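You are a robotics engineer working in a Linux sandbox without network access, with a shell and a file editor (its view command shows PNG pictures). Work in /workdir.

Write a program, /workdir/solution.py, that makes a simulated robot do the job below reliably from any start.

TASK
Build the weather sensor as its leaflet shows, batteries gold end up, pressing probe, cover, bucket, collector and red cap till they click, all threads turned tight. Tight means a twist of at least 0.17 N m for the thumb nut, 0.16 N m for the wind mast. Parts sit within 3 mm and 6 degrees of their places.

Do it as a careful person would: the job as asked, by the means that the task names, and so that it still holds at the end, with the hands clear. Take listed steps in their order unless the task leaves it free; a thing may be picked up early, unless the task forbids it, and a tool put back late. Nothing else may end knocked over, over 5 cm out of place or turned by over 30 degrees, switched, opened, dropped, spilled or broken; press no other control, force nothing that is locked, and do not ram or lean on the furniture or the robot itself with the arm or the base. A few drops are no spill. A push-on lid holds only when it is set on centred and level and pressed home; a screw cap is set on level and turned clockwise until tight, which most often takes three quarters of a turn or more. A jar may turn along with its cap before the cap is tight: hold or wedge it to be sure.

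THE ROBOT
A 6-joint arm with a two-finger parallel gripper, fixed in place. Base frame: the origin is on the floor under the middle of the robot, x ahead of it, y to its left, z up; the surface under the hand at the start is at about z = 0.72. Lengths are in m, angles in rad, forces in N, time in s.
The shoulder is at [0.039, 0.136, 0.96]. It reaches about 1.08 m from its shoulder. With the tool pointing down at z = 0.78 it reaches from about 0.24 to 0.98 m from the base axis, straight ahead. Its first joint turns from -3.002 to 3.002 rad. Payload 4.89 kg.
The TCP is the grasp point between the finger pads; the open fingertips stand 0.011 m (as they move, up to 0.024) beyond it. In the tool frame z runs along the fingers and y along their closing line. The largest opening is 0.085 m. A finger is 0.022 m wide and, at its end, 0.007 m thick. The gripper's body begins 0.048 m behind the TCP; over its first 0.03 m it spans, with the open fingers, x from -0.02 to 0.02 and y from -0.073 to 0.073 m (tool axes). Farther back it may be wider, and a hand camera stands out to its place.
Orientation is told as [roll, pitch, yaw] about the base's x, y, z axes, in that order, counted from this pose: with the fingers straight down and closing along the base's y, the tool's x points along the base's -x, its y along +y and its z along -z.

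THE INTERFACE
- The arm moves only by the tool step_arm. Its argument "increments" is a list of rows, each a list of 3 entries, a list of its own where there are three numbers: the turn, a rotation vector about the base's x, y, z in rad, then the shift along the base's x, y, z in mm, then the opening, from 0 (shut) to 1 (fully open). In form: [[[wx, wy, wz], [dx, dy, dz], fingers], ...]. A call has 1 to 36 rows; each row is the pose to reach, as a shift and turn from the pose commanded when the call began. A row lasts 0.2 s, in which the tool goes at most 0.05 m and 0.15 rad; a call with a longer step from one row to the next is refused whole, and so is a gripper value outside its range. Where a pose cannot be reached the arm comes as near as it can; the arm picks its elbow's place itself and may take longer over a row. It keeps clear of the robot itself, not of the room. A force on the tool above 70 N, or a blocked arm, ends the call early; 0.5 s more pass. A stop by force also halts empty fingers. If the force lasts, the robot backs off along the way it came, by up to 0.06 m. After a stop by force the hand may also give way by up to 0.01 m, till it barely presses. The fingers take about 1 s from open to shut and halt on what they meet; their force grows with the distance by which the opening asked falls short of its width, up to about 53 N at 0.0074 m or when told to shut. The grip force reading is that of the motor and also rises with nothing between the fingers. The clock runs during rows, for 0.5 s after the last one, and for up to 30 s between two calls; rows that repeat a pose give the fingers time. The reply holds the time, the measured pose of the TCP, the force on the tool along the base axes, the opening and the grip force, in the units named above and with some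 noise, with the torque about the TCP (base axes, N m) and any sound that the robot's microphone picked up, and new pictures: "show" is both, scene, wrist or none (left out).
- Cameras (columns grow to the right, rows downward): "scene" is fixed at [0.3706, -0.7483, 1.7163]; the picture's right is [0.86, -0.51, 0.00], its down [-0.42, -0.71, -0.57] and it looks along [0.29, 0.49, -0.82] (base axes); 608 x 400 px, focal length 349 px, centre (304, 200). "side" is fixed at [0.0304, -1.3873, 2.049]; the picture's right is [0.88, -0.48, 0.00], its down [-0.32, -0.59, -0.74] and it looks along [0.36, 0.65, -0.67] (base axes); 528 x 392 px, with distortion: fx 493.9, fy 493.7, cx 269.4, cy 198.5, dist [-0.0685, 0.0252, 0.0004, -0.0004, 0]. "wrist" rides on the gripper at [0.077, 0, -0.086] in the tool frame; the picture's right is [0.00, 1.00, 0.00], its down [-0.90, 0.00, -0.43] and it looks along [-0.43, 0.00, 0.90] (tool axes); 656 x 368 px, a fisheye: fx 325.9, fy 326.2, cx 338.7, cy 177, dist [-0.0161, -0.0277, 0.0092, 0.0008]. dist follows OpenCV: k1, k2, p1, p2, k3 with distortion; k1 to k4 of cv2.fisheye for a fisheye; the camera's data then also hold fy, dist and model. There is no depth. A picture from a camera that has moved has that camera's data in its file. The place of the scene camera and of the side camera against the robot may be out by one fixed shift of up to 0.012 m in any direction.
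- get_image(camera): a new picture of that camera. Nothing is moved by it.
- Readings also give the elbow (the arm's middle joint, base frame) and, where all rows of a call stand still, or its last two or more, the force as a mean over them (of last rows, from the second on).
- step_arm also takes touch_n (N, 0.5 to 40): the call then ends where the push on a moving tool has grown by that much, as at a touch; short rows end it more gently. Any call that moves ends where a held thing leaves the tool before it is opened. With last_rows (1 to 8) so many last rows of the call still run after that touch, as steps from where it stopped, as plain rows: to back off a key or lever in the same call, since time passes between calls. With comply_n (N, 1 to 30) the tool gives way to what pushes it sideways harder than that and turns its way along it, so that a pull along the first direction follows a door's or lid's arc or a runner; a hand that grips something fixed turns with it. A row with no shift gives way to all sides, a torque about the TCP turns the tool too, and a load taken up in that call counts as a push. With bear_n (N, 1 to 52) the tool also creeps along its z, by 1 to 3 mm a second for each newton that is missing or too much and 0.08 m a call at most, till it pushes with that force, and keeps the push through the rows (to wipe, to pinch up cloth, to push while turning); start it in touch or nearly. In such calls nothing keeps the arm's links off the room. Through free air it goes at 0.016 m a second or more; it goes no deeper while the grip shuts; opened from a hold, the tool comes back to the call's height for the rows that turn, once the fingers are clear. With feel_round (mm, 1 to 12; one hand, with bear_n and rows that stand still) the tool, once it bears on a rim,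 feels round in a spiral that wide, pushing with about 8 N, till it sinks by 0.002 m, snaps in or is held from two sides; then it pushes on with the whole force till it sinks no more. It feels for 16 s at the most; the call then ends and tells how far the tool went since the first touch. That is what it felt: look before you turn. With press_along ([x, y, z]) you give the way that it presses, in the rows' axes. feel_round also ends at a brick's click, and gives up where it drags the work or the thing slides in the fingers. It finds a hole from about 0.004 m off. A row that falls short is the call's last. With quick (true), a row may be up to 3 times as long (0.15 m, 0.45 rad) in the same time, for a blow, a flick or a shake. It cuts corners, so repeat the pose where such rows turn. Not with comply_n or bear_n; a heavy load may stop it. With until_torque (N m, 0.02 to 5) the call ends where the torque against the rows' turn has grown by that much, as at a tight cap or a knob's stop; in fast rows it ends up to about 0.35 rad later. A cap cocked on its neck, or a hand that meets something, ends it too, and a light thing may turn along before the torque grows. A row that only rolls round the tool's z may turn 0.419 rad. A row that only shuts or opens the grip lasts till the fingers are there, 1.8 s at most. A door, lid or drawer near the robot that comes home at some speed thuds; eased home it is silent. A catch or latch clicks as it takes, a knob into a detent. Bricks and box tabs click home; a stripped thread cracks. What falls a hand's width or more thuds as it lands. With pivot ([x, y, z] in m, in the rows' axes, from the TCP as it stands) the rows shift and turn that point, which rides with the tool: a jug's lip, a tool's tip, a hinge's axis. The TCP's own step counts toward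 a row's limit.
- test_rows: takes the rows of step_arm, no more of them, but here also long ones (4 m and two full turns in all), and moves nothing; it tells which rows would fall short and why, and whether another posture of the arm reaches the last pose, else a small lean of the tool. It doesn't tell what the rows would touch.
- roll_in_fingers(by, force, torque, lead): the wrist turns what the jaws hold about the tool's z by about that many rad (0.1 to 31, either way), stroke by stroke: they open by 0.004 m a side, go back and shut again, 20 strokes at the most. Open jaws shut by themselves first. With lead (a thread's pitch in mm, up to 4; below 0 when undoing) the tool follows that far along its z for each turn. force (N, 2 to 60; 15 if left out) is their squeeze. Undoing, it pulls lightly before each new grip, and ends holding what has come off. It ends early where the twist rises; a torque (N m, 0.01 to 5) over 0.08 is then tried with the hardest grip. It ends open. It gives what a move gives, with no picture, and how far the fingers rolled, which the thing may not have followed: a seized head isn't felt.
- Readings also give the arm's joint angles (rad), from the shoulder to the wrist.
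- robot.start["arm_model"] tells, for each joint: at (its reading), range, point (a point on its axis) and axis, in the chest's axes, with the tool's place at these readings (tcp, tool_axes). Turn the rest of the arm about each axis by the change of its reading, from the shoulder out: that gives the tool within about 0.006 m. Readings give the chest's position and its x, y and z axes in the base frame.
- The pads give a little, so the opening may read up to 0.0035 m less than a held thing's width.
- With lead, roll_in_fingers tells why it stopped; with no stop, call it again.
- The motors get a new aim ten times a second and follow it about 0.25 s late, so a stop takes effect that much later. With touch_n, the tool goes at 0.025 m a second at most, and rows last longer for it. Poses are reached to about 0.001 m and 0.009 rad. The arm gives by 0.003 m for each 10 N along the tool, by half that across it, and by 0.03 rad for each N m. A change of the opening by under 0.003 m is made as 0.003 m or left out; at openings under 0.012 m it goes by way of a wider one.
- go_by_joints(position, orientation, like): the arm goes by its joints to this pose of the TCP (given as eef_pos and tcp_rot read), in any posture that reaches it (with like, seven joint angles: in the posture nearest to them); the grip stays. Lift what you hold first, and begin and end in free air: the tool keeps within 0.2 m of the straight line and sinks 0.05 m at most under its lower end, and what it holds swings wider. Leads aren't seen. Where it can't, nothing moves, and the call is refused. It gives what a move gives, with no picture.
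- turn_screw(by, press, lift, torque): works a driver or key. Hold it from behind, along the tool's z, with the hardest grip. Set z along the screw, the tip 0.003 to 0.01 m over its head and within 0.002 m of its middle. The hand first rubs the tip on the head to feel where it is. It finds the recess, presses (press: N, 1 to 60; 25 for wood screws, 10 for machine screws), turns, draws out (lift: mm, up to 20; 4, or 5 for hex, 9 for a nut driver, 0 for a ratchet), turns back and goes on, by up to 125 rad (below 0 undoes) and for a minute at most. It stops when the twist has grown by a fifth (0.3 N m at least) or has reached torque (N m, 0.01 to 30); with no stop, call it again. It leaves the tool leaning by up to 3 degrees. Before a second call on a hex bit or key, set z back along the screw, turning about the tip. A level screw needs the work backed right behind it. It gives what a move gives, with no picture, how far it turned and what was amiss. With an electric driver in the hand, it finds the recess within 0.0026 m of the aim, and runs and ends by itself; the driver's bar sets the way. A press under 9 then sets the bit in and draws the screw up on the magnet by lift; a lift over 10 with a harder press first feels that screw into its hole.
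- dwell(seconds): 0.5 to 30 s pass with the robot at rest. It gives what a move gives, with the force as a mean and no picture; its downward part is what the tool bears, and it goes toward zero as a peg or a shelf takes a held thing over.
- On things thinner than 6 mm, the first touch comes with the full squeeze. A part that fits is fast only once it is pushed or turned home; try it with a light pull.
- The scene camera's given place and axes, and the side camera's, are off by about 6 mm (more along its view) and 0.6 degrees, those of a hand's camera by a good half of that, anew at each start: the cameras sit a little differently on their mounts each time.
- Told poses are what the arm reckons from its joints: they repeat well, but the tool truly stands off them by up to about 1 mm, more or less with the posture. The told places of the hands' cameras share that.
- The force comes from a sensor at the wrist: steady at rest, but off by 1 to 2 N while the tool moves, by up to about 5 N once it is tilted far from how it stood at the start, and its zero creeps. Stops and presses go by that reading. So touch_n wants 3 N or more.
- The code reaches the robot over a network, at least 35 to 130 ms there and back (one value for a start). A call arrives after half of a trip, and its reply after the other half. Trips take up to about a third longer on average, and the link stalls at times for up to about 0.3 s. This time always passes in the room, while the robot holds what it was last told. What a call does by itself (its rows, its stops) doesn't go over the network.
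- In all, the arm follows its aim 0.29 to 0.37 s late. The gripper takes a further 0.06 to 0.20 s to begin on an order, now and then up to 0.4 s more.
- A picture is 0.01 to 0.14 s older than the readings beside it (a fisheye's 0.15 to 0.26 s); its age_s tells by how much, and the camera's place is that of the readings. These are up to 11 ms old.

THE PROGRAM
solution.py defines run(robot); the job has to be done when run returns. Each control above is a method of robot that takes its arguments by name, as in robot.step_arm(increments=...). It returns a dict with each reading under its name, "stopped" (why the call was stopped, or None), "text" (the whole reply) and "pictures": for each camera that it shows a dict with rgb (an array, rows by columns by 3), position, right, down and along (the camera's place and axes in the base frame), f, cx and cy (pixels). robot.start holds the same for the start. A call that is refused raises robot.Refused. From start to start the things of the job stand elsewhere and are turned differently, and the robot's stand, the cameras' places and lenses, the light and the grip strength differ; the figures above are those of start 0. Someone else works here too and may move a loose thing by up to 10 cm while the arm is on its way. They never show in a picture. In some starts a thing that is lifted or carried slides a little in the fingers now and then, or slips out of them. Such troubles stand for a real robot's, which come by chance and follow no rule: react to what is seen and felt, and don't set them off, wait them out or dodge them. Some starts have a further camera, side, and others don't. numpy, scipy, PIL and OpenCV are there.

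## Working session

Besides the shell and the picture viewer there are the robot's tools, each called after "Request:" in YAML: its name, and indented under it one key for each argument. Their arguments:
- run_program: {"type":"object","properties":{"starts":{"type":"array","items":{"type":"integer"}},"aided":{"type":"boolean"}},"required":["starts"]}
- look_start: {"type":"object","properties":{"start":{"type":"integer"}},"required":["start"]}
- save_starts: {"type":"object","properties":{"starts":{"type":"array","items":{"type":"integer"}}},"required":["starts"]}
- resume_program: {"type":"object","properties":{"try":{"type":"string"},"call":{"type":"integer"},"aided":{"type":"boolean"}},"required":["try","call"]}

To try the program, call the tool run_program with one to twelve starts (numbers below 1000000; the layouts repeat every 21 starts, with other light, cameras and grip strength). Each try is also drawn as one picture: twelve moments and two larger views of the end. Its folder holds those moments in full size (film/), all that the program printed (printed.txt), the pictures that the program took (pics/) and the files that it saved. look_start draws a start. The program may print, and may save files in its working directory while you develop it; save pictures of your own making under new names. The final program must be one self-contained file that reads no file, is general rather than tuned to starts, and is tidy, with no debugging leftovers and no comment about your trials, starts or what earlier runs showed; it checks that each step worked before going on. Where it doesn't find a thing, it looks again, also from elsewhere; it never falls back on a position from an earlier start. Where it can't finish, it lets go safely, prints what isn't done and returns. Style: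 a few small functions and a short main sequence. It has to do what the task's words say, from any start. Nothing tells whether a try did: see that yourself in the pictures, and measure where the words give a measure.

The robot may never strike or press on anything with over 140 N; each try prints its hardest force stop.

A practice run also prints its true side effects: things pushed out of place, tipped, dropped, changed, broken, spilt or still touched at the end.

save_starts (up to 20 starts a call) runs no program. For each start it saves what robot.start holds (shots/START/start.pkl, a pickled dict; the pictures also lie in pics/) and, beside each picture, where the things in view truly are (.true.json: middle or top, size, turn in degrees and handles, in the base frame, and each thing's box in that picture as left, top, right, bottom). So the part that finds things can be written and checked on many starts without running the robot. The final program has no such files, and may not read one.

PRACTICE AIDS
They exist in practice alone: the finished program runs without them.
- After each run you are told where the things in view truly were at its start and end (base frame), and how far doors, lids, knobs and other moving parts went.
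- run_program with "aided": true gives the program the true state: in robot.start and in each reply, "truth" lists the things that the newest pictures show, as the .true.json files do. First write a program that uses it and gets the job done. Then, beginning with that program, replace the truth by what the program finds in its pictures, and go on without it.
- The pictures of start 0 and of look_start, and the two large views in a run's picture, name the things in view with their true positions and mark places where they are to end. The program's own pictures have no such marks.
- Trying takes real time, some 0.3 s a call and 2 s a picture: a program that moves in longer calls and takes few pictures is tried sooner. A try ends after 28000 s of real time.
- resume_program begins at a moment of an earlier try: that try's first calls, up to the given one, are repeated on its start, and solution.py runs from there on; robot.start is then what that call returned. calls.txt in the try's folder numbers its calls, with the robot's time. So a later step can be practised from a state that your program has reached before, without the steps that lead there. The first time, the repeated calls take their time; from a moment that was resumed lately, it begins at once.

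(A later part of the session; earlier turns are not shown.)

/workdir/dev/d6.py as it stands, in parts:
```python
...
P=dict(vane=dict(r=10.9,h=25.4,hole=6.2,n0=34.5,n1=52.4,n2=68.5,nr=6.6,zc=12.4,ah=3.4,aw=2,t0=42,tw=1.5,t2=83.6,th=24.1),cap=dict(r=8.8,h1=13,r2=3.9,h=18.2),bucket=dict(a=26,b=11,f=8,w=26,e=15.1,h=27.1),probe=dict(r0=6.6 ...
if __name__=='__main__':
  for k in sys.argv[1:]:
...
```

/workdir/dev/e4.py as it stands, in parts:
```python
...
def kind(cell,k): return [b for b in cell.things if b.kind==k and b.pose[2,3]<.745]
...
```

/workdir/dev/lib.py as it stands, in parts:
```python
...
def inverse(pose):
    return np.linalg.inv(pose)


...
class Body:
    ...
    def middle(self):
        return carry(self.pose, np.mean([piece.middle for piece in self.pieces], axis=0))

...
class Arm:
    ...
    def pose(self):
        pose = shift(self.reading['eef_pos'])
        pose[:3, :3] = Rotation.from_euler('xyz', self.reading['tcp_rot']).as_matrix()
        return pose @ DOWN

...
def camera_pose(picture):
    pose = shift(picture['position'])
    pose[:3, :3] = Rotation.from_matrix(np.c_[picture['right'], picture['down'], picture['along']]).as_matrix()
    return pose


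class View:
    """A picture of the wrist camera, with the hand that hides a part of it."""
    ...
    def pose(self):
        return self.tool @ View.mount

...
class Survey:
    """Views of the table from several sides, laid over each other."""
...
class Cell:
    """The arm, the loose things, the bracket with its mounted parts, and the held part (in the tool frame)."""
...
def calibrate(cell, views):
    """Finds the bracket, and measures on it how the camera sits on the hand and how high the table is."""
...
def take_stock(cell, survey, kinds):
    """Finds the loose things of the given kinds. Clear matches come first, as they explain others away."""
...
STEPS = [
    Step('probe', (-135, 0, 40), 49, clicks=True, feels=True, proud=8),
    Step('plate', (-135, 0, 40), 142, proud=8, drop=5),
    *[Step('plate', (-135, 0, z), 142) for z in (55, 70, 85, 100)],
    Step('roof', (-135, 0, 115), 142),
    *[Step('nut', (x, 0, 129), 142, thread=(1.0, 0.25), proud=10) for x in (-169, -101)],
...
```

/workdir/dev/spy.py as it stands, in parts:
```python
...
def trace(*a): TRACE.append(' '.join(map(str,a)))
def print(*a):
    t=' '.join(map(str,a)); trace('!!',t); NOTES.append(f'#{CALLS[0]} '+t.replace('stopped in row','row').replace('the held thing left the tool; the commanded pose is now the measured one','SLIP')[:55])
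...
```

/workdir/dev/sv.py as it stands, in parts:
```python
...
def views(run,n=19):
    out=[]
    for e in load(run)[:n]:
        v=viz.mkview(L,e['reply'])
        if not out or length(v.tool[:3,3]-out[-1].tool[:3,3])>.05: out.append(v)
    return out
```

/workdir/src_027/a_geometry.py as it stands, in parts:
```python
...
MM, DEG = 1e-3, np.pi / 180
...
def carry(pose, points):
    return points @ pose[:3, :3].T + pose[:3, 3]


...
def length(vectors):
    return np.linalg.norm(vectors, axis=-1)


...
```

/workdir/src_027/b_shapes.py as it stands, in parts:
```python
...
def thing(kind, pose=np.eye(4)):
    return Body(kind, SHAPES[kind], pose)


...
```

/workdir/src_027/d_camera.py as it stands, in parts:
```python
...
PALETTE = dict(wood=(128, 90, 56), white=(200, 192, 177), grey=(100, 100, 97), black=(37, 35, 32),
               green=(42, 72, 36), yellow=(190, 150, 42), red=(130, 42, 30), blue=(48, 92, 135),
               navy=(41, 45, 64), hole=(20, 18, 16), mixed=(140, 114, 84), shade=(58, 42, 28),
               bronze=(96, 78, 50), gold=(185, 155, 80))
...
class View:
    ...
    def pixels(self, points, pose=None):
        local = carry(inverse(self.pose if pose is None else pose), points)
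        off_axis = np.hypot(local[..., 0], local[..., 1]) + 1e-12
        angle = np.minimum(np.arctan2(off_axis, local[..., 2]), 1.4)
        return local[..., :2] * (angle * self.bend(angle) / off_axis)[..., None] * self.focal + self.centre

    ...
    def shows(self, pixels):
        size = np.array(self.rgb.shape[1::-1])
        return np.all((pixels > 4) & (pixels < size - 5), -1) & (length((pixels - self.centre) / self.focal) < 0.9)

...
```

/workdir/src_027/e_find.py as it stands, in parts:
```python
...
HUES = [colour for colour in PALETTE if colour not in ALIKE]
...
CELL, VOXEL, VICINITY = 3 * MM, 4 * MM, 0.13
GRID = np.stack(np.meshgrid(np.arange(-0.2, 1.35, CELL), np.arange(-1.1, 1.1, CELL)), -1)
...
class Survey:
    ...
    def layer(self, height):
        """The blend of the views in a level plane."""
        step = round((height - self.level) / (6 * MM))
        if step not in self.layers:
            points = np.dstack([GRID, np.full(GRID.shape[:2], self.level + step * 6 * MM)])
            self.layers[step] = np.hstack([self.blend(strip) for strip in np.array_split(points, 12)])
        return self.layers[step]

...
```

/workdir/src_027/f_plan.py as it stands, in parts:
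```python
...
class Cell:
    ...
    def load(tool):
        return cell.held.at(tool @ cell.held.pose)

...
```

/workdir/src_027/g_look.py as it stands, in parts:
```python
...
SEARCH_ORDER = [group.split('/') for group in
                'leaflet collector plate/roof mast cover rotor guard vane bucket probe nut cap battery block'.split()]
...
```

View /workdir/v/a.png

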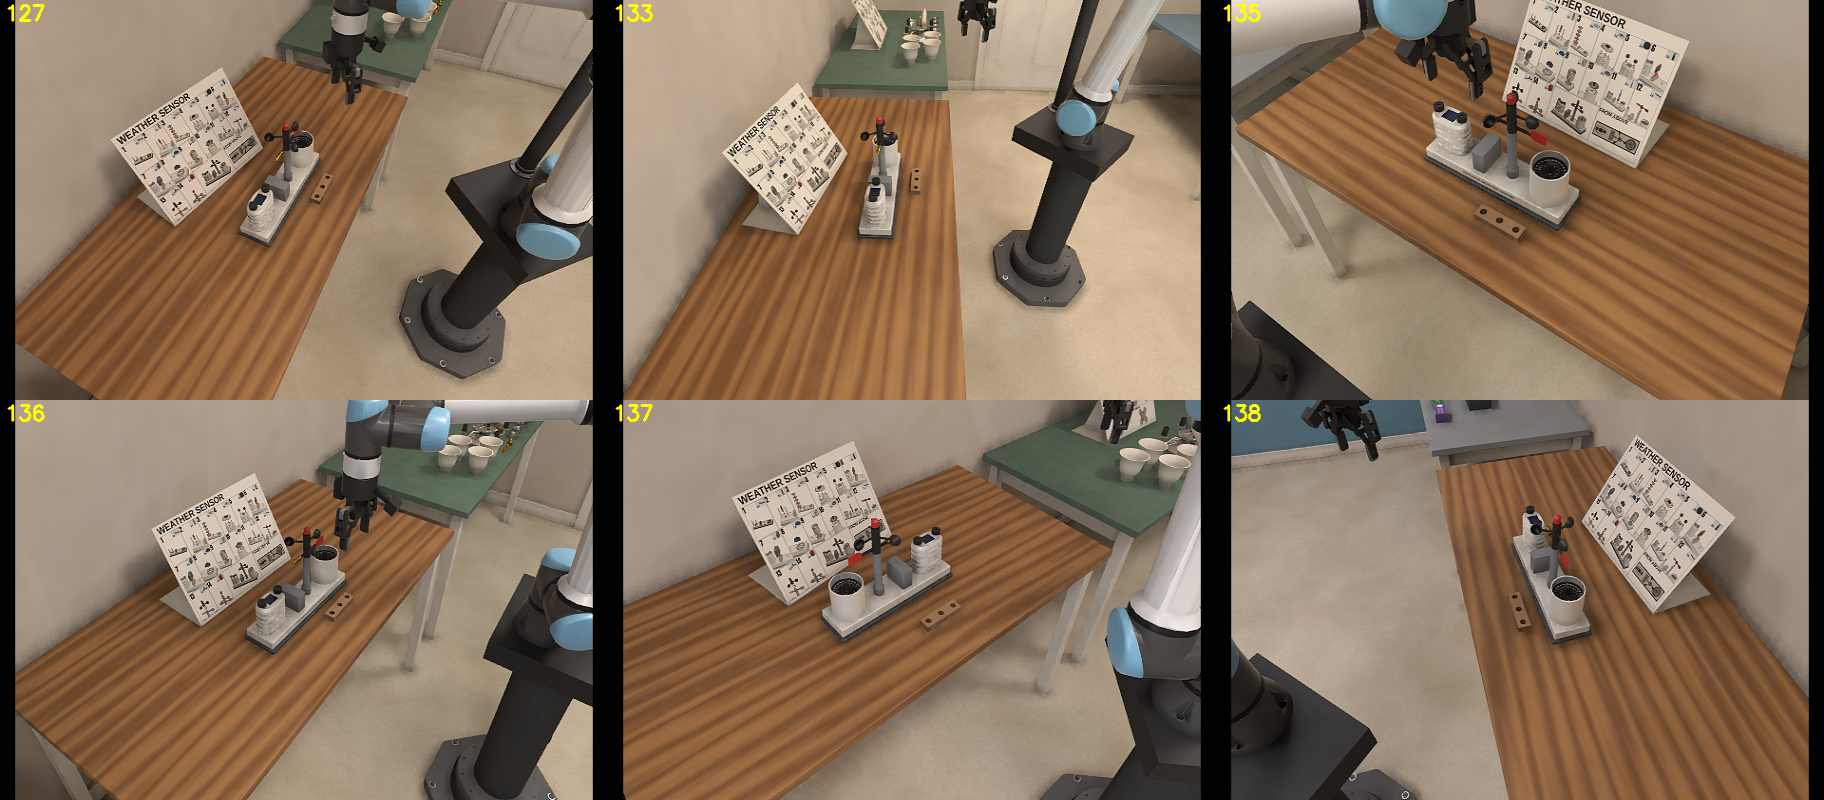

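View /workdir/v/b.png

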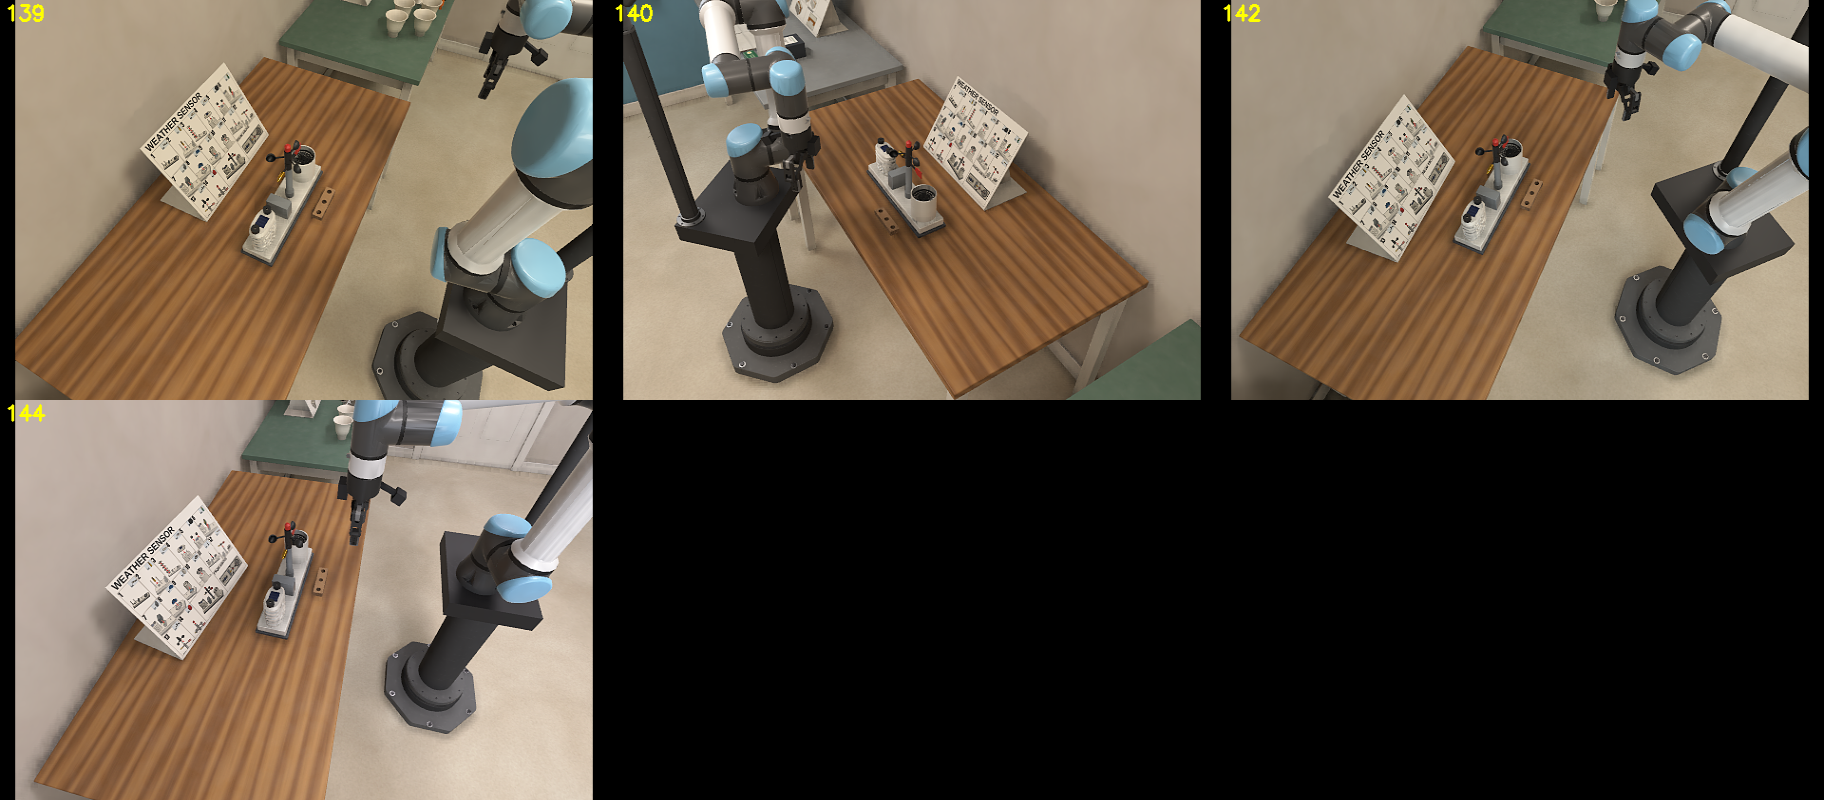

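```bash
cd /workdir && cat runs/027_start144/pics/800_wrist.json | head -c 600; echo; python - <<'E'
import glob,json,numpy as np
for f in sorted(glob.glob('runs/027_start144/pics/*_wrist.json')):
    d=json.load(open(f)); n=int(f.split('/')[-1][:3]); p=np.array(d['position']); a=np.array(d['along'])
    if 200<n<520: print(n,(p*1e3).round().astype(int).tolist(),a.round(2).tolist(),end=' | ')
E
```

```text
{"position": [0.6287, 0.0983, 1.1016], "right": [0.0156, 0.9999, 0.004], "down": [0.8997, -0.0158, 0.4362], "along": [0.4362, -0.0033, -0.8999], "f": 325.9, "cx": 338.7, "cy": 177.0, "fy": 326.2, "dist": [-0.0161, -0.0277, 0.0092, 0.0008], "model": "fisheye", "age_s": 0.161}
204 [708, 193, 960] [0.01, 0.44, -0.9] | 206 [656, 649, 855] [0.65, 0.04, -0.76] | 211 [668, 649, 807] [0.65, 0.04, -0.76] | 214 [600, 498, 824] [0.52, -0.38, -0.76] | 220 [540, 340, 872] [0.67, 0.48, -0.57] | 223 [779, 299, 872] [-0.48, 0.67, -0.56] | 226 [679, 612, 872] [0.01, -0.83, -0.56] | 228 [580, 580, 873] [0.48, -0.67, -0.57] | 231 [618, 485, 878] [0.35, -0.26, -0.9] | 235 [618, 486, 827] [0.35, -0.26, -0.9] | 238 [709, 193, 989] [0.01, 0.43, -0.9] | 248 [708, 193, 977] [0.01, 0.43, -0.9] | 250 [817, 172, 877] [0.03, 0.43, -0.9] | 254 [817, 171, 828] [0.03, 0.43, -0.9] | 257 [708, 192, 989] [0.01, 0.43, -0.9] | 264 [709, 191, 992] [0.01, 0.44, -0.9] | 266 [706, 375, 883] [0.41, 0.11, -0.9] | 270 [706, 375, 833] [0.41, 0.11, -0.9] | 273 [636, 286, 994] [0.42, 0.1, -0.9] | 284 [641, 269, 1014] [0.39, 0.19, -0.9] | 287 [629, -150, 850] [-0.65, -0.51, -0.57] | 289 [410, -122, 850] [0.5, -0.65, -0.57] | 291 [382, -341, 849] [0.65, 0.5, -0.57] | 294 [650, -305, 850] [-0.76, 0.31, -0.57] | 298 [395, -364, 802] [0.62, 0.67, -0.42] | 303 [91, 374, 1202] [0.01, 0.2, -0.98] | 305 [229, 335, 1202] [0.09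, 0.18, -0.98] | 307 [343, 248, 1202] [0.15, 0.13, -0.98] | 309 [415, 124, 1203] [0.18, 0.06, -0.98] | 311 [435, -19, 1202] [0.2, -0.01, -0.98] | 313 [401, -158, 1202] [0.18, -0.08, -0.98] | 315 [316, -274, 1202] [0.14, -0.15, -0.98] | 317 [195, -351, 1202] [0.07, -0.18, -0.98] | 319 [148, -617, 1186] [0.07, -0.43, -0.9] | 322 [354, -549, 1185] [0.2, -0.38, -0.9] | 324 [523, -415, 1185] [0.32, -0.29, -0.9] | 326 [638, -231, 1186] [0.4, -0.16, -0.9] | 328 [682, -19, 1186] [0.43, -0.01, -0.9] | 330 [652, 195, 1186] [0.41, 0.14, -0.9] | 332 [549, 385, 1186] [0.34, 0.27, -0.9] | 334 [388, 530, 1186] [0.22, 0.36, -0.9] | 336 [187, 610, 1185] [0.09, 0.42, -0.9] | 338 [-30, 617, 1186] [-0.06, 0.42, -0.9] | 342 [371, -329, 849] [0.7, 0.44, -0.57] | 344 [509, -402, 849] [-0.03, 0.82, -0.57] | 347 [635, -162, 850] [-0.7, -0.44, -0.57] | 349 [419, -113, 850] [0.44, -0.7, -0.57] | 351 [346, -268, 801] [0.9, 0.14, -0.41] | 354 [186, 353, 1202] [0.07, 0.19, -0.98] | 356 [310, 280, 1202] [0.13, 0.15, -0.98] | 359 [396, 166, 1202] [0.18, 0.09, -0.98] | 361 [434, 27, 1202] [0.2, 0.02, -0.98] | 363 [418, -115, 1202] [0.19, -0.06, -0.98] | 365 [348, -241, 1202] [0.15, -0.13, -0.98] | 367 [236, -332, 1202] [0.1, -0.17, -0.98] | 369 [201, -607, 1186] [0.1, -0.41, -0.9] | 371 [400, -522, 1186] [0.24, -0.36, -0.9] | 373 [558, -373, 1185] [0.35, -0.26, -0.9] | 375 [656, -180, 1186] [0.41, -0.12, -0.9] | 377 [682, 34, 1186] [0.43, 0.03, -0.9] | 379 [632, 245, 1186] [0.39, 0.17, -0.9] | 381 [513, 427, 1186] [0.31, 0.29, -0.9] | 383 [340, 556, 1186] [0.2, 0.38, -0.9] | 385 [133, 618, 1186] [0.05, 0.43, -0.9] | 389 [631, -152, 849] [-0.67, -0.48, -0.57] | 391 [412, -117, 850] [0.48, -0.67, -0.57] | 393 [378, -335, 849] [0.67, 0.48, -0.57] | 396 [647, -308, 849] [-0.75, 0.33, -0.57] | 398 [470, -289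, 896] [0.2, 0.27, -0.94] | 402 [159, 362, 1202] [0.06, 0.19, -0.98] | 404 [288, 299, 1202] [0.12, 0.16, -0.98] | 406 [383, 191, 1202] [0.17, 0.1, -0.98] | 409 [430, 55, 1202] [0.2, 0.03, -0.98] | 411 [424, -88, 1202] [0.2, -0.04, -0.98] | 413 [365, -218, 1202] [0.16, -0.12, -0.98] | 415 [261, -318, 1202] [0.11, -0.17, -0.98] | 417 [127, -370, 1202] [0.04, -0.2, -0.98] | 419 [246, -594, 1186] [0.13, -0.41, -0.9] | 421 [438, -494, 1186] [0.26, -0.34, -0.9] | 423 [584, -335, 1186] [0.37, -0.23, -0.9] | 425 [666, -135, 1185] [0.42, -0.09, -0.9] | 427 [678, 81, 1186] [0.42, 0.05, -0.9] | 429 [612, 288, 1186] [0.38, 0.2, -0.9] | 431 [481, 459, 1185] [0.29, 0.32, -0.9] | 433 [297, 575, 1186] [0.17, 0.4, -0.9] | 435 [86, 622, 1186] [0.02, 0.43, -0.9] | 438 [682, 76, 844] [0.82, 0.1, -0.57] | 440 [774, -48, 844] [0.33, 0.76, -0.57] | 443 [921, 159, 890] [-0.46, -0.35, -0.82] | 445 [817, 250, 844] [0.1, -0.82, -0.57] | 447 [341, -157, 905] [0.72, -0.4, -0.56] | 449 [413, -411, 906] [0.4, 0.72, -0.57] | 452 [691, -245, 905] [-0.82, -0.01, -0.57] | 454 [595, -85, 906] [-0.4, -0.72, -0.57] | 456 [759, 96, 883] [0.43, -0.0, -0.9] | 461 [759, 96, 833] [0.43, -0.0, -0.9] | 464 [632, 217, 994] [0.42, 0.1, -0.9] | 477 [633, 215, 1012] [0.43, 0.11, -0.9] | 479 [543, 178, 914] [0.43, 0.0, -0.9] | 483 [543, 178, 864] [0.43, 0.0, -0.9] | 486 [668, 104, 950] [0.22, 0.37, -0.9] | 492 [667, 104, 954] [0.22, 0.37, -0.9] | 495 [717, 114, 914] [0.43, -0.0, -0.9] | 499 [717, 115, 864] [0.43, -0.0, -0.9] | 502 [611, 152, 950] [0.42, 0.1, -0.9] | 513 [612, 152, 954] [0.42, 0.1, -0.9] | 515 [760, 41, 915] [0.41, -0.11, -0.9] | 519 [760, 43, 864] [0.41, -0.11, -0.9] | 
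```

```bash
cd /workdir/dev && cat > pr.py <<'E'
"""replays surveys from the pics folder of a run without spy"""
import sys,glob,json,pickle,time
import lib as L
from lib import *
NOMINAL=None
def pic(run,n):
    d=json.load(open(f'/workdir/runs/{run}/pics/{n:03d}_wrist.json')); d['rgb']=cv2.imread(f'/workdir/runs/{run}/pics/{n:03d}_wrist.png')[...,::-1].copy(); return d
def numbers(run): return sorted(int(f.split('/')[-1].split('_')[0]) for f in glob.glob(f'/workdir/runs/{run}/pics/*_wrist.json'))
def nominal():
    with open('/workdir/runs/025_start82/views.pkl','rb') as f: return pickle.load(f)['mount']
def view(run,n,opening=.0853):
    p=pic(run,n); return View(dict(pictures=dict(wrist=p),opening=opening),camera_pose(p)@inverse(nominal()))
def tours(run):
    out=[]; last=False
    for n in numbers(run)[1:]:
        high=json.load(open(f'/workdir/runs/{run}/pics/{n:03d}_wrist.json'))['position'][2]>1.17
        if high and not last: out.append([])
        if high: out[-1].append(n)
        last=high
    return [t for t in out if len(t)>8]
def first_cell(run):
    cell=Cell.__new__(Cell); cell.level,cell.edge,cell.rounds=.72,None,1; cell.loose,cell.built,cell.barred=[],[],[]; cell.held=None
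    View.mount=nominal(); t=tours(run)[0]; N=numbers(run); close=N[N.index(t[-1])+1:][:10]
    keep=L.tour; L.tour=lambda cell,s:[view(run,n) for n in close]; V=[view(run,n) for n in t]; calibrate(cell,V); L.tour=keep
    return cell,V
def verbose():
    m=Survey.matches
    def matches(s,models,*a):
        r=m(s,models,*a); print('  ',models[0].kind,[(b.kind[0]*(len(models)>1),round(float(q),2),*(b.middle[:2]*1e3).round().astype(int).tolist(),round(b.pose[2,2])) for q,b in r],flush=True); return r
    Survey.matches=matches
if __name__=='__main__':
    run=sys.argv[1]; print(tours(run)); cell,V=first_cell(run); verbose()
    take_stock(cell,Survey(V,cell.level,cell.edge),['leaflet','block',*[s.kind for s in STEPS]])
    print([(b.kind,*(b.middle[:2]*1e3).round().astype(int).tolist()) for b in cell.loose])
E
python pr.py 027_start144; python - <<'E'
import cv2,numpy as np
T=[cv2.imread(f'/workdir/runs/027_start144/pics/{n}_wrist.png') for n in(287,291,298,313,324,326)]
cv2.imwrite('/workdir/v/a.png',np.vstack([np.hstack(T[i:i+2]) for i in(0,2,4)]))
E
```

```text
[[3, 6, 8, 11, 13, 16, 18, 21, 24, 26, 29, 31, 34, 36, 39, 41, 44], [303, 305, 307, 309, 311, 313, 315, 317, 319, 322, 324, 326, 328, 330, 332, 334, 336, 338], [354, 356, 359, 361, 363, 365, 367, 369, 371, 373, 375, 377, 379, 381, 383, 385], [402, 404, 406, 409, 411, 413, 415, 417, 419, 421, 423, 425, 427, 429, 431, 433, 435]]
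   leaflet [('', 1.59, 996, 249, 1)]
   collector [('', 1.61, 850, -99, 1)]
   plate [('r', 1.52, 823, 249, 1), ('p', 1.45, 537, 403, 1), ('p', 1.44, 634, 448, 1), ('p', 1.42, 532, 283, 1), ('p', 1.32, 533, 626, 1), ('p', 1.31, 768, 656, 1)]
   mast [('', 1.5, 783, 477, 0)]
   cover [('', 1.46, 541, -48, 0)]
   rotor [('', 1.27, 615, -189, 1)]
   guard [('', 1.18, 823, -279, 1)]
   vane [('', 0.9, 505, -249, 1), ('', -0.37, 598, 134, 0), ('', -0.45, 591, 83, 0), ('', -0.47, 478, -223, 0), ('', -0.51, 519, 475, 1), ('', -1.3, 612, 173, 0)]
   bucket [('', 1.37, 609, 331, 0)]
   probe [('', 0.86, 518, 494, 0), ('', 0.31, 483, 509, 0), ('', -0.04, 523, 517, 0), ('', -0.09, 480, 485, 0), ('', -0.1, 497, 477, 0), ('', -0.12, 501, -209, 0)]
   nut [('', 1.12, 781, 394, 1), ('', 1.0, 504, -246, 0)]
   cap [('', 1.32, 557, 164, 1)]
   battery [('', 0.73, 620, 178, 1), ('', 0.71, 795, 114, 1), ('', 0.62, 834, 22, 1), ('', -0.03, 832, 95, 1), ('', -0.08, 776, 115, 0), ('', -0.13, 855, 0, 0), ('', -0.15, 858, 42, 0), ('', -0.17, 635, 176, 0), ('', -0.2, 641, 154, 0), ('', -0.21, 641, 201, 0), ('', -0.27, 822, 11, 0), ('', -0.27, 819, 42, 0), ('', -0.29, 600, 202, 0), ('', -0.31, 601, 160, 0)]
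   block [('', 0.64, 595, 74, 1), ('', -0.13, 894, -542, 1), ('', -0.19, 730, 836, 1), ('', -1.2, 643, 66, 1), ('', -1.23, 639, 150, 1), ('', -1.41, 512, -264, 1)]
   vane [('', -0.46, 522, -274, 0), ('', -0.51, 519, 475, 1), ('', -0.59, 483, -248, 1)]
   probe [('', 0.86, 518, 494, 0), ('', 0.31, 483, 509, 0), ('', -0.04, 523, 517, 0), ('', -0.09, 480, 485, 0), ('', -0.1, 497, 477, 0), ('', -0.14, 501, -209, 0)]
   battery [('', 0.73, 620, 178, 1), ('', 0.71, 795, 114, 1), ('', 0.62, 834, 22, 1), ('', -0.03, 832, 95, 1), ('', -0.08, 776, 115, 0), ('', -0.13, 855, 0, 0), ('', -0.15, 858, 42, 0), ('', -0.17, 635, 176, 0), ('', -0.2, 641, 154, 0), ('', -0.21, 641, 201, 0), ('', -0.27, 822, 11, 0), ('', -0.27, 819, 42, 0), ('', -0.29, 600, 202, 0), ('', -0.31, 601, 160, 0)]
   block [('', 0.64, 595, 74, 1), ('', -0.13, 894, -542, 1), ('', -0.19, 730, 836, 1), ('', -1.04, 618, 155, 1), ('', -1.2, 643, 66, 1), ('', -1.23, 648, 244, 1)]
[('leaflet', 996, 249), ('collector', 850, -99), ('roof', 823, 249), ('plate', 537, 403), ('plate', 634, 448), ('plate', 532, 283), ('plate', 533, 626), ('plate', 768, 656), ('mast', 783, 477), ('cover', 541, -48), ('rotor', 615, -189), ('guard', 823, -279), ('bucket', 609, 331), ('nut', 781, 394), ('nut', 504, -246), ('cap', 557, 164), ('probe', 518, 494), ('battery', 620, 178), ('battery', 795, 114), ('battery', 834, 22), ('block', 595, 74)]
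```

View /workdir/v/a.png

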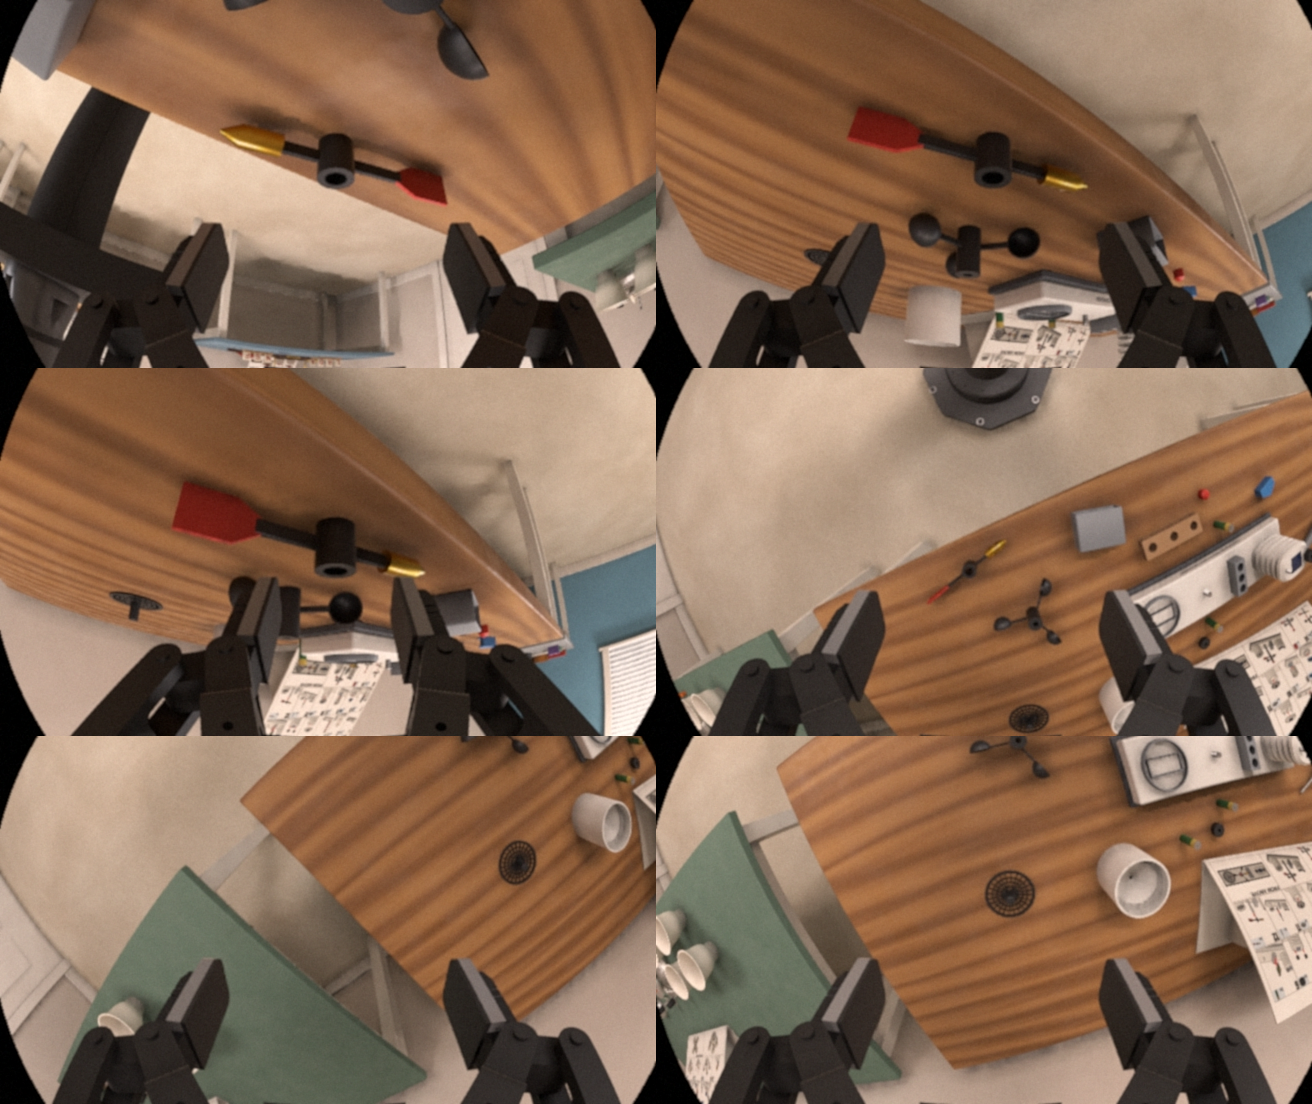

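```bash
cd /workdir && python - <<'E'
import glob,re,collections,numpy as np
N=dict(leaflet=1,collector=1,plate=6,mast=1,cover=1,rotor=1,guard=1,vane=1,bucket=1,probe=1,nut=2,cap=1,battery=3,block=1)
true=collections.defaultdict(list); false=collections.defaultdict(list)
for f in sorted(glob.glob('runs/02[2345]_start*/trace.txt')):
    t=open(f).read().split('\n== ')[0]; seen=set()
    L=re.findall(r'matches (\w+) (\[.*\])',t)
    for k,l in L:
        if k in N and k not in seen:
            seen.add(k); l=eval(l)
            true[k]+=[x[1] for x in l[:N[k]]]; false[k]+=[x[1] for x in l[N[k]:]]
for k in N: print(f'{k:10s} true lowest',sorted(true[k])[:7],'median',np.median(true[k]).round(2),' false highest',sorted(false[k])[::-1][:6])
print('later surveys: matches between 0.55 and 0.95')
out=collections.defaultdict(list)
for f in sorted(glob.glob('runs/02[2345]_start*/trace.txt')):
    t=open(f).read().split('\n')
    on=False
    for line in t[next((i for i,l in enumerate(t) if l.startswith('== ')),len(t)):]:
        if 'matches leaflet' in line: on=True; seen=set()
        elif not line.startswith('  matches'): on=False
        if on:
            k,l=re.findall(r'matches (\w+) (\[.*\])',line)[0]
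            if k not in seen:
                seen.add(k); out[k]+=[(f.split('/')[1][1:3]+'/'+f.split('start')[1][:2],*x[1:]) for x in eval(l) if .55<x[1]<.95]
for k,v in out.items():
    if k not in('battery','block','probe'): print(k,len(v),v[:14])
E
```

```text
leaflet    true lowest [1.11, 1.15, 1.19, 1.23, 1.24, 1.25, 1.34] median 1.52  false highest []
collector  true lowest [1.48, 1.5, 1.51, 1.53, 1.53, 1.56, 1.56] median 1.62  false highest []
plate      true lowest [1.19, 1.2, 1.25, 1.26, 1.26, 1.26, 1.27] median 1.46  false highest []
mast       true lowest [1.16, 1.22, 1.25, 1.32, 1.36, 1.37, 1.37] median 1.45  false highest []
cover      true lowest [1.27, 1.27, 1.3, 1.3, 1.31, 1.33, 1.34] median 1.4  false highest []
rotor      true lowest [1.13, 1.19, 1.21, 1.22, 1.22, 1.23, 1.26] median 1.33  false highest []
guard      true lowest [1.15, 1.17, 1.2, 1.2, 1.2, 1.21, 1.21] median 1.25  false highest []
vane       true lowest [0.91, 0.96, 0.97, 1.0, 1.0, 1.01, 1.03] median 1.18  false highest [0.18, -0.03, -0.33, -0.5, -1.23, -1.4]
bucket     true lowest [1.3, 1.31, 1.32, 1.32, 1.37, 1.38, 1.38] median 1.46  false highest []
probe      true lowest [0.78, 0.8, 0.82, 0.84, 0.85, 0.86, 0.88] median 0.96  false highest [0.21, 0.2, 0.13, 0.13, 0.09, 0.06]
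nut        true lowest [0.98, 1.13, 1.17, 1.17, 1.24, 1.24, 1.25] median 1.32  false highest []
cap        true lowest [1.12, 1.2, 1.21, 1.22, 1.22, 1.23, 1.26] median 1.48  false highest []
battery    true lowest [-0.09, 0.61, 0.61, 0.63, 0.64, 0.65, 0.65] median 0.83  false highest [0.12, 0.11, 0.07, 0.06, 0.05, 0.05]
block      true lowest [0.53, 0.63, 0.64, 0.68, 0.69, 0.69, 0.69] median 0.82  false highest [0.37, 0.1, 0.08, 0.08, 0.03, 0.03]
later surveys: matches between 0.55 and 0.95
leaflet 0 []
collector 4 [('23/50', 0.89, 914, 470, 0), ('23/50', 0.9, 944, 80, 0), ('23/50', 0.89, 922, 64, 0), ('23/50', 0.81, 875, 68, 0)]
plate 0 []
mast 6 [('22/55', 0.62, 841, 210, 0), ('23/44', 0.69, 1129, 322, 0), ('23/44', 0.57, 1129, 437, 0), ('23/44', 0.67, 1128, 332, 0), ('23/44', 0.72, 1129, 317, 0), ('23/46', 0.85, 541, 339, 0)]
cover 0 []
rotor 0 []
guard 0 []
vane 0 []
bucket 0 []
nut 9 [('23/43', 0.68, 667, -535, 0), ('23/43', 0.8, 666, -532, 0), ('23/43', 0.89, 665, -535, 1), ('23/43', 0.78, 666, -532, 0), ('23/43', 0.6, 501, -398, 0), ('23/43', 0.77, 667, -533, 0), ('24/78', 0.89, 928, -470, 1), ('24/78', 0.94, 928, -470, 1), ('24/78', 0.93, 927, -470, 1)]
cap 0 []
roof 1 [('23/47', 0.78, 834, -177, -1)]
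```

```bash
cd /workdir/dev && cat > fp.py <<'E'
"""best false match of each kind, if its true instances and the earlier kinds are known but the later ones are not"""
from pr import *
for run in sys.argv[1:]:
    cell,V=first_cell(run); S=Survey(V,cell.level,cell.edge); L.SURE=.8
    take_stock(cell,S,['leaflet','block',*[s.kind for s in STEPS]]); L.SURE=.95
    out=[]; known=list(cell.built)
    for g in SEARCH_ORDER:
        known+=[b for b in cell.loose if b.kind in g]
        r=S.matches([thing(k) for k in g],1,known)
        if r:
            near=min(cell.loose,key=lambda b:length(b.middle-r[0][1].middle))
            out.append(f"{g[0]} {r[0][0]:.2f}"+(f" on {near.kind}" if length(near.middle-r[0][1].middle)<.05 else ''))
    print(run,len(cell.loose),'; '.join(out),flush=True)
E
(timeout 560 python fp.py 027_start144 027_start138 027_start140 &  timeout 560 python fp.py 027_start139 027_start127 027_start136; wait)
```

```text
027_start139 22 leaflet 0.50; collector 0.85; plate 0.65 on cover; mast 0.36 on cover; cover 0.18; rotor -0.03 on guard; guard -0.10; vane -0.10 on nut; nut 0.00; block -0.12
027_start144 22 leaflet 0.24; collector 0.12 on plate; plate 0.65 on cover; mast 0.17; cover 0.08; rotor -0.04 on guard; guard 0.17; vane -0.37; nut -0.00 on battery; block -0.05
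027_start127 22 leaflet -0.01; collector 0.39; plate 0.68 on cover; mast 0.27; cover 0.00; rotor -0.03 on guard; guard 0.10; vane -0.36 on battery; nut 0.10 on battery; block -0.04
027_start138 22 leaflet 0.02; collector 0.12; plate 0.60 on cover; mast 0.31; cover 0.22; rotor 0.02; guard 0.51; vane -0.40 on probe; nut 0.61; battery 0.06; block -0.08
027_start140 22 leaflet 0.23; collector 1.08; plate 0.86; mast 0.24; cover 0.10; rotor 0.01; guard 0.01; vane -1.65; nut 0.00 on battery; battery -0.07
027_start136 22 leaflet -0.11; collector 0.30; plate 0.57 on cover; mast 0.28; cover 0.26; rotor 0.13; guard 0.31; vane -0.17 on nut; nut 0.53; battery 0.22; block 0.06
```

```bash
cd /workdir/dev && cat > eg.py <<'E'
from pr import *
T=[]
for run in sys.argv[1:]:
    cell,V=first_cell(run); S=Survey(V,cell.level,cell.edge); lay=S.layer(cell.level)
    pal=np.array([PALETTE[h] for h in HUES],float); im=np.uint8(np.einsum('hyx,hc->yxc',lay/255,pal).clip(0,255))[...,::-1].copy()
    px=lambda p:np.int32((p[...,:2]-GRID[0,0])/CELL)
    cv2.polylines(im,[px(cell.edge)],True,(0,255,0),1)
    known=cell.built+cell.loose
    for q,b in S.matches([thing('collector')],2,known): cv2.polylines(im,[cv2.convexHull(px(b.points))],True,(0,0,255),1); cv2.putText(im,f'{q:.2f}',tuple(px(b.middle).tolist()),0,.45,(255,0,0),1)
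    cv2.putText(im,run[-3:],(5,20),0,.7,(0,255,255),2); T.append(im)
cv2.imwrite('../v/a.png',np.hstack(T))
E
python eg.py 027_start140 027_start139 027_start138
```

```text
(no output)
```

View /workdir/v/a.png

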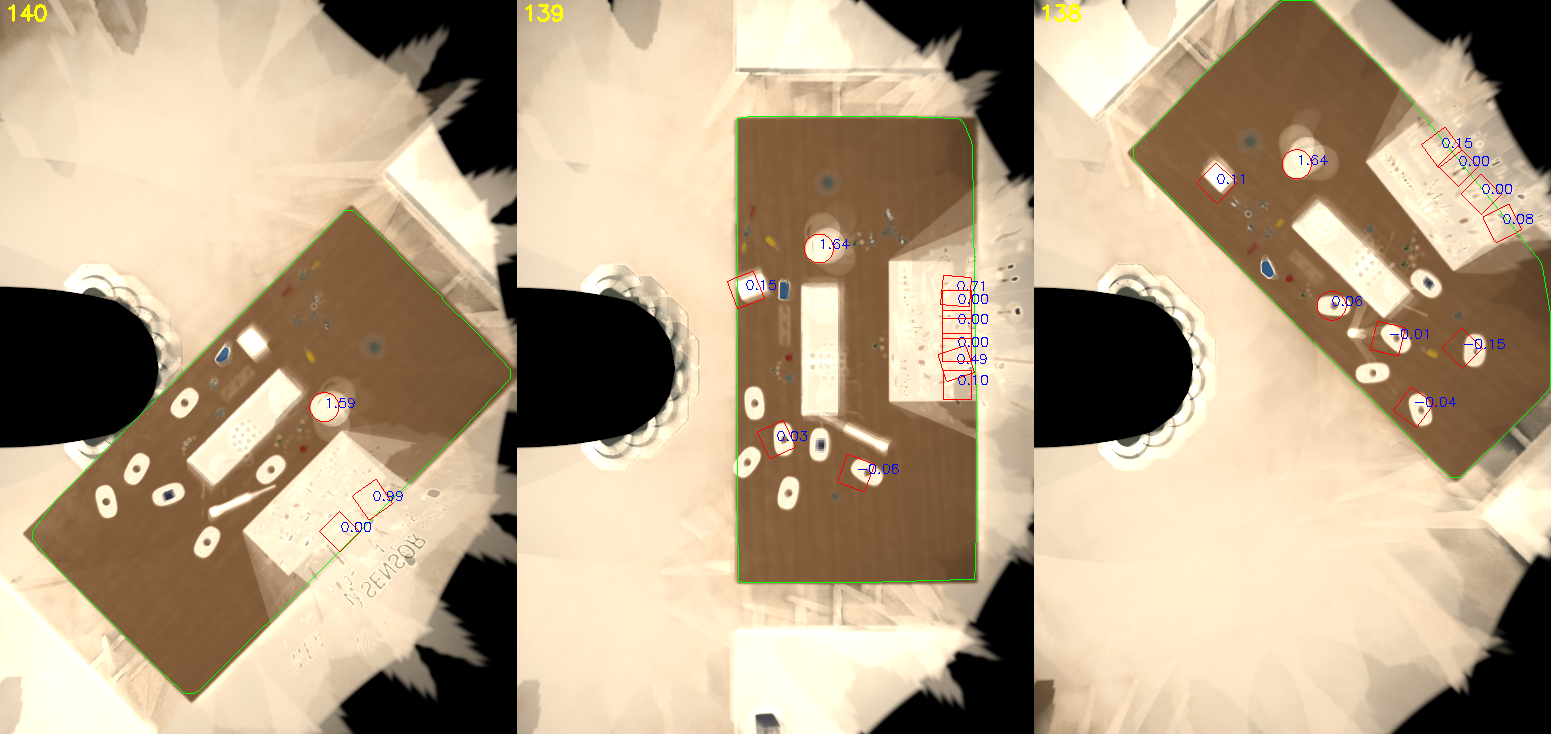

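```bash
cd /workdir/dev && cat > lb.py <<'E'
from pr import *
T=[]
for run in sys.argv[1:]:
    cell,V=first_cell(run); b=cell.loose[0]
    def side(v): return abs(carry(inverse(b.pose),v.pose[:3,3])[0])*v.shows(v.pixels(carry(b.pose,np.array([(s*.21,y,0) for s in(-1,1) for y in(0,.15,.25)])))).sum()
    for v in sorted(V,key=side)[-2:]:
        im=cv2.resize(v.rgb[...,::-1],None,fx=2,fy=2,interpolation=cv2.INTER_CUBIC); P=lambda p:np.int32(2*v.pixels(carry(b.pose,np.array(p,float)*MM))+.5)
        for s in(-210,210):
            cv2.polylines(im,[P([(s,0,0),(s,75,142),(s,150,285)])],False,(0,255,0),1)
            for y in range(0,351,50): cv2.circle(im,tuple(P([(s,y,0)])[0].tolist()),2,(0,0,255),-1)
        c=P([(0,150,100)])[0]; x=int(np.clip(c[0]-350,0,1312-700)); T.append(im[:,x:x+700])
cv2.imwrite('../v/a.png',np.vstack([np.hstack(T[i:i+2]) for i in range(0,len(T),2)]))
E
python lb.py 027_start140 027_start139
```

```text
(no output)
```

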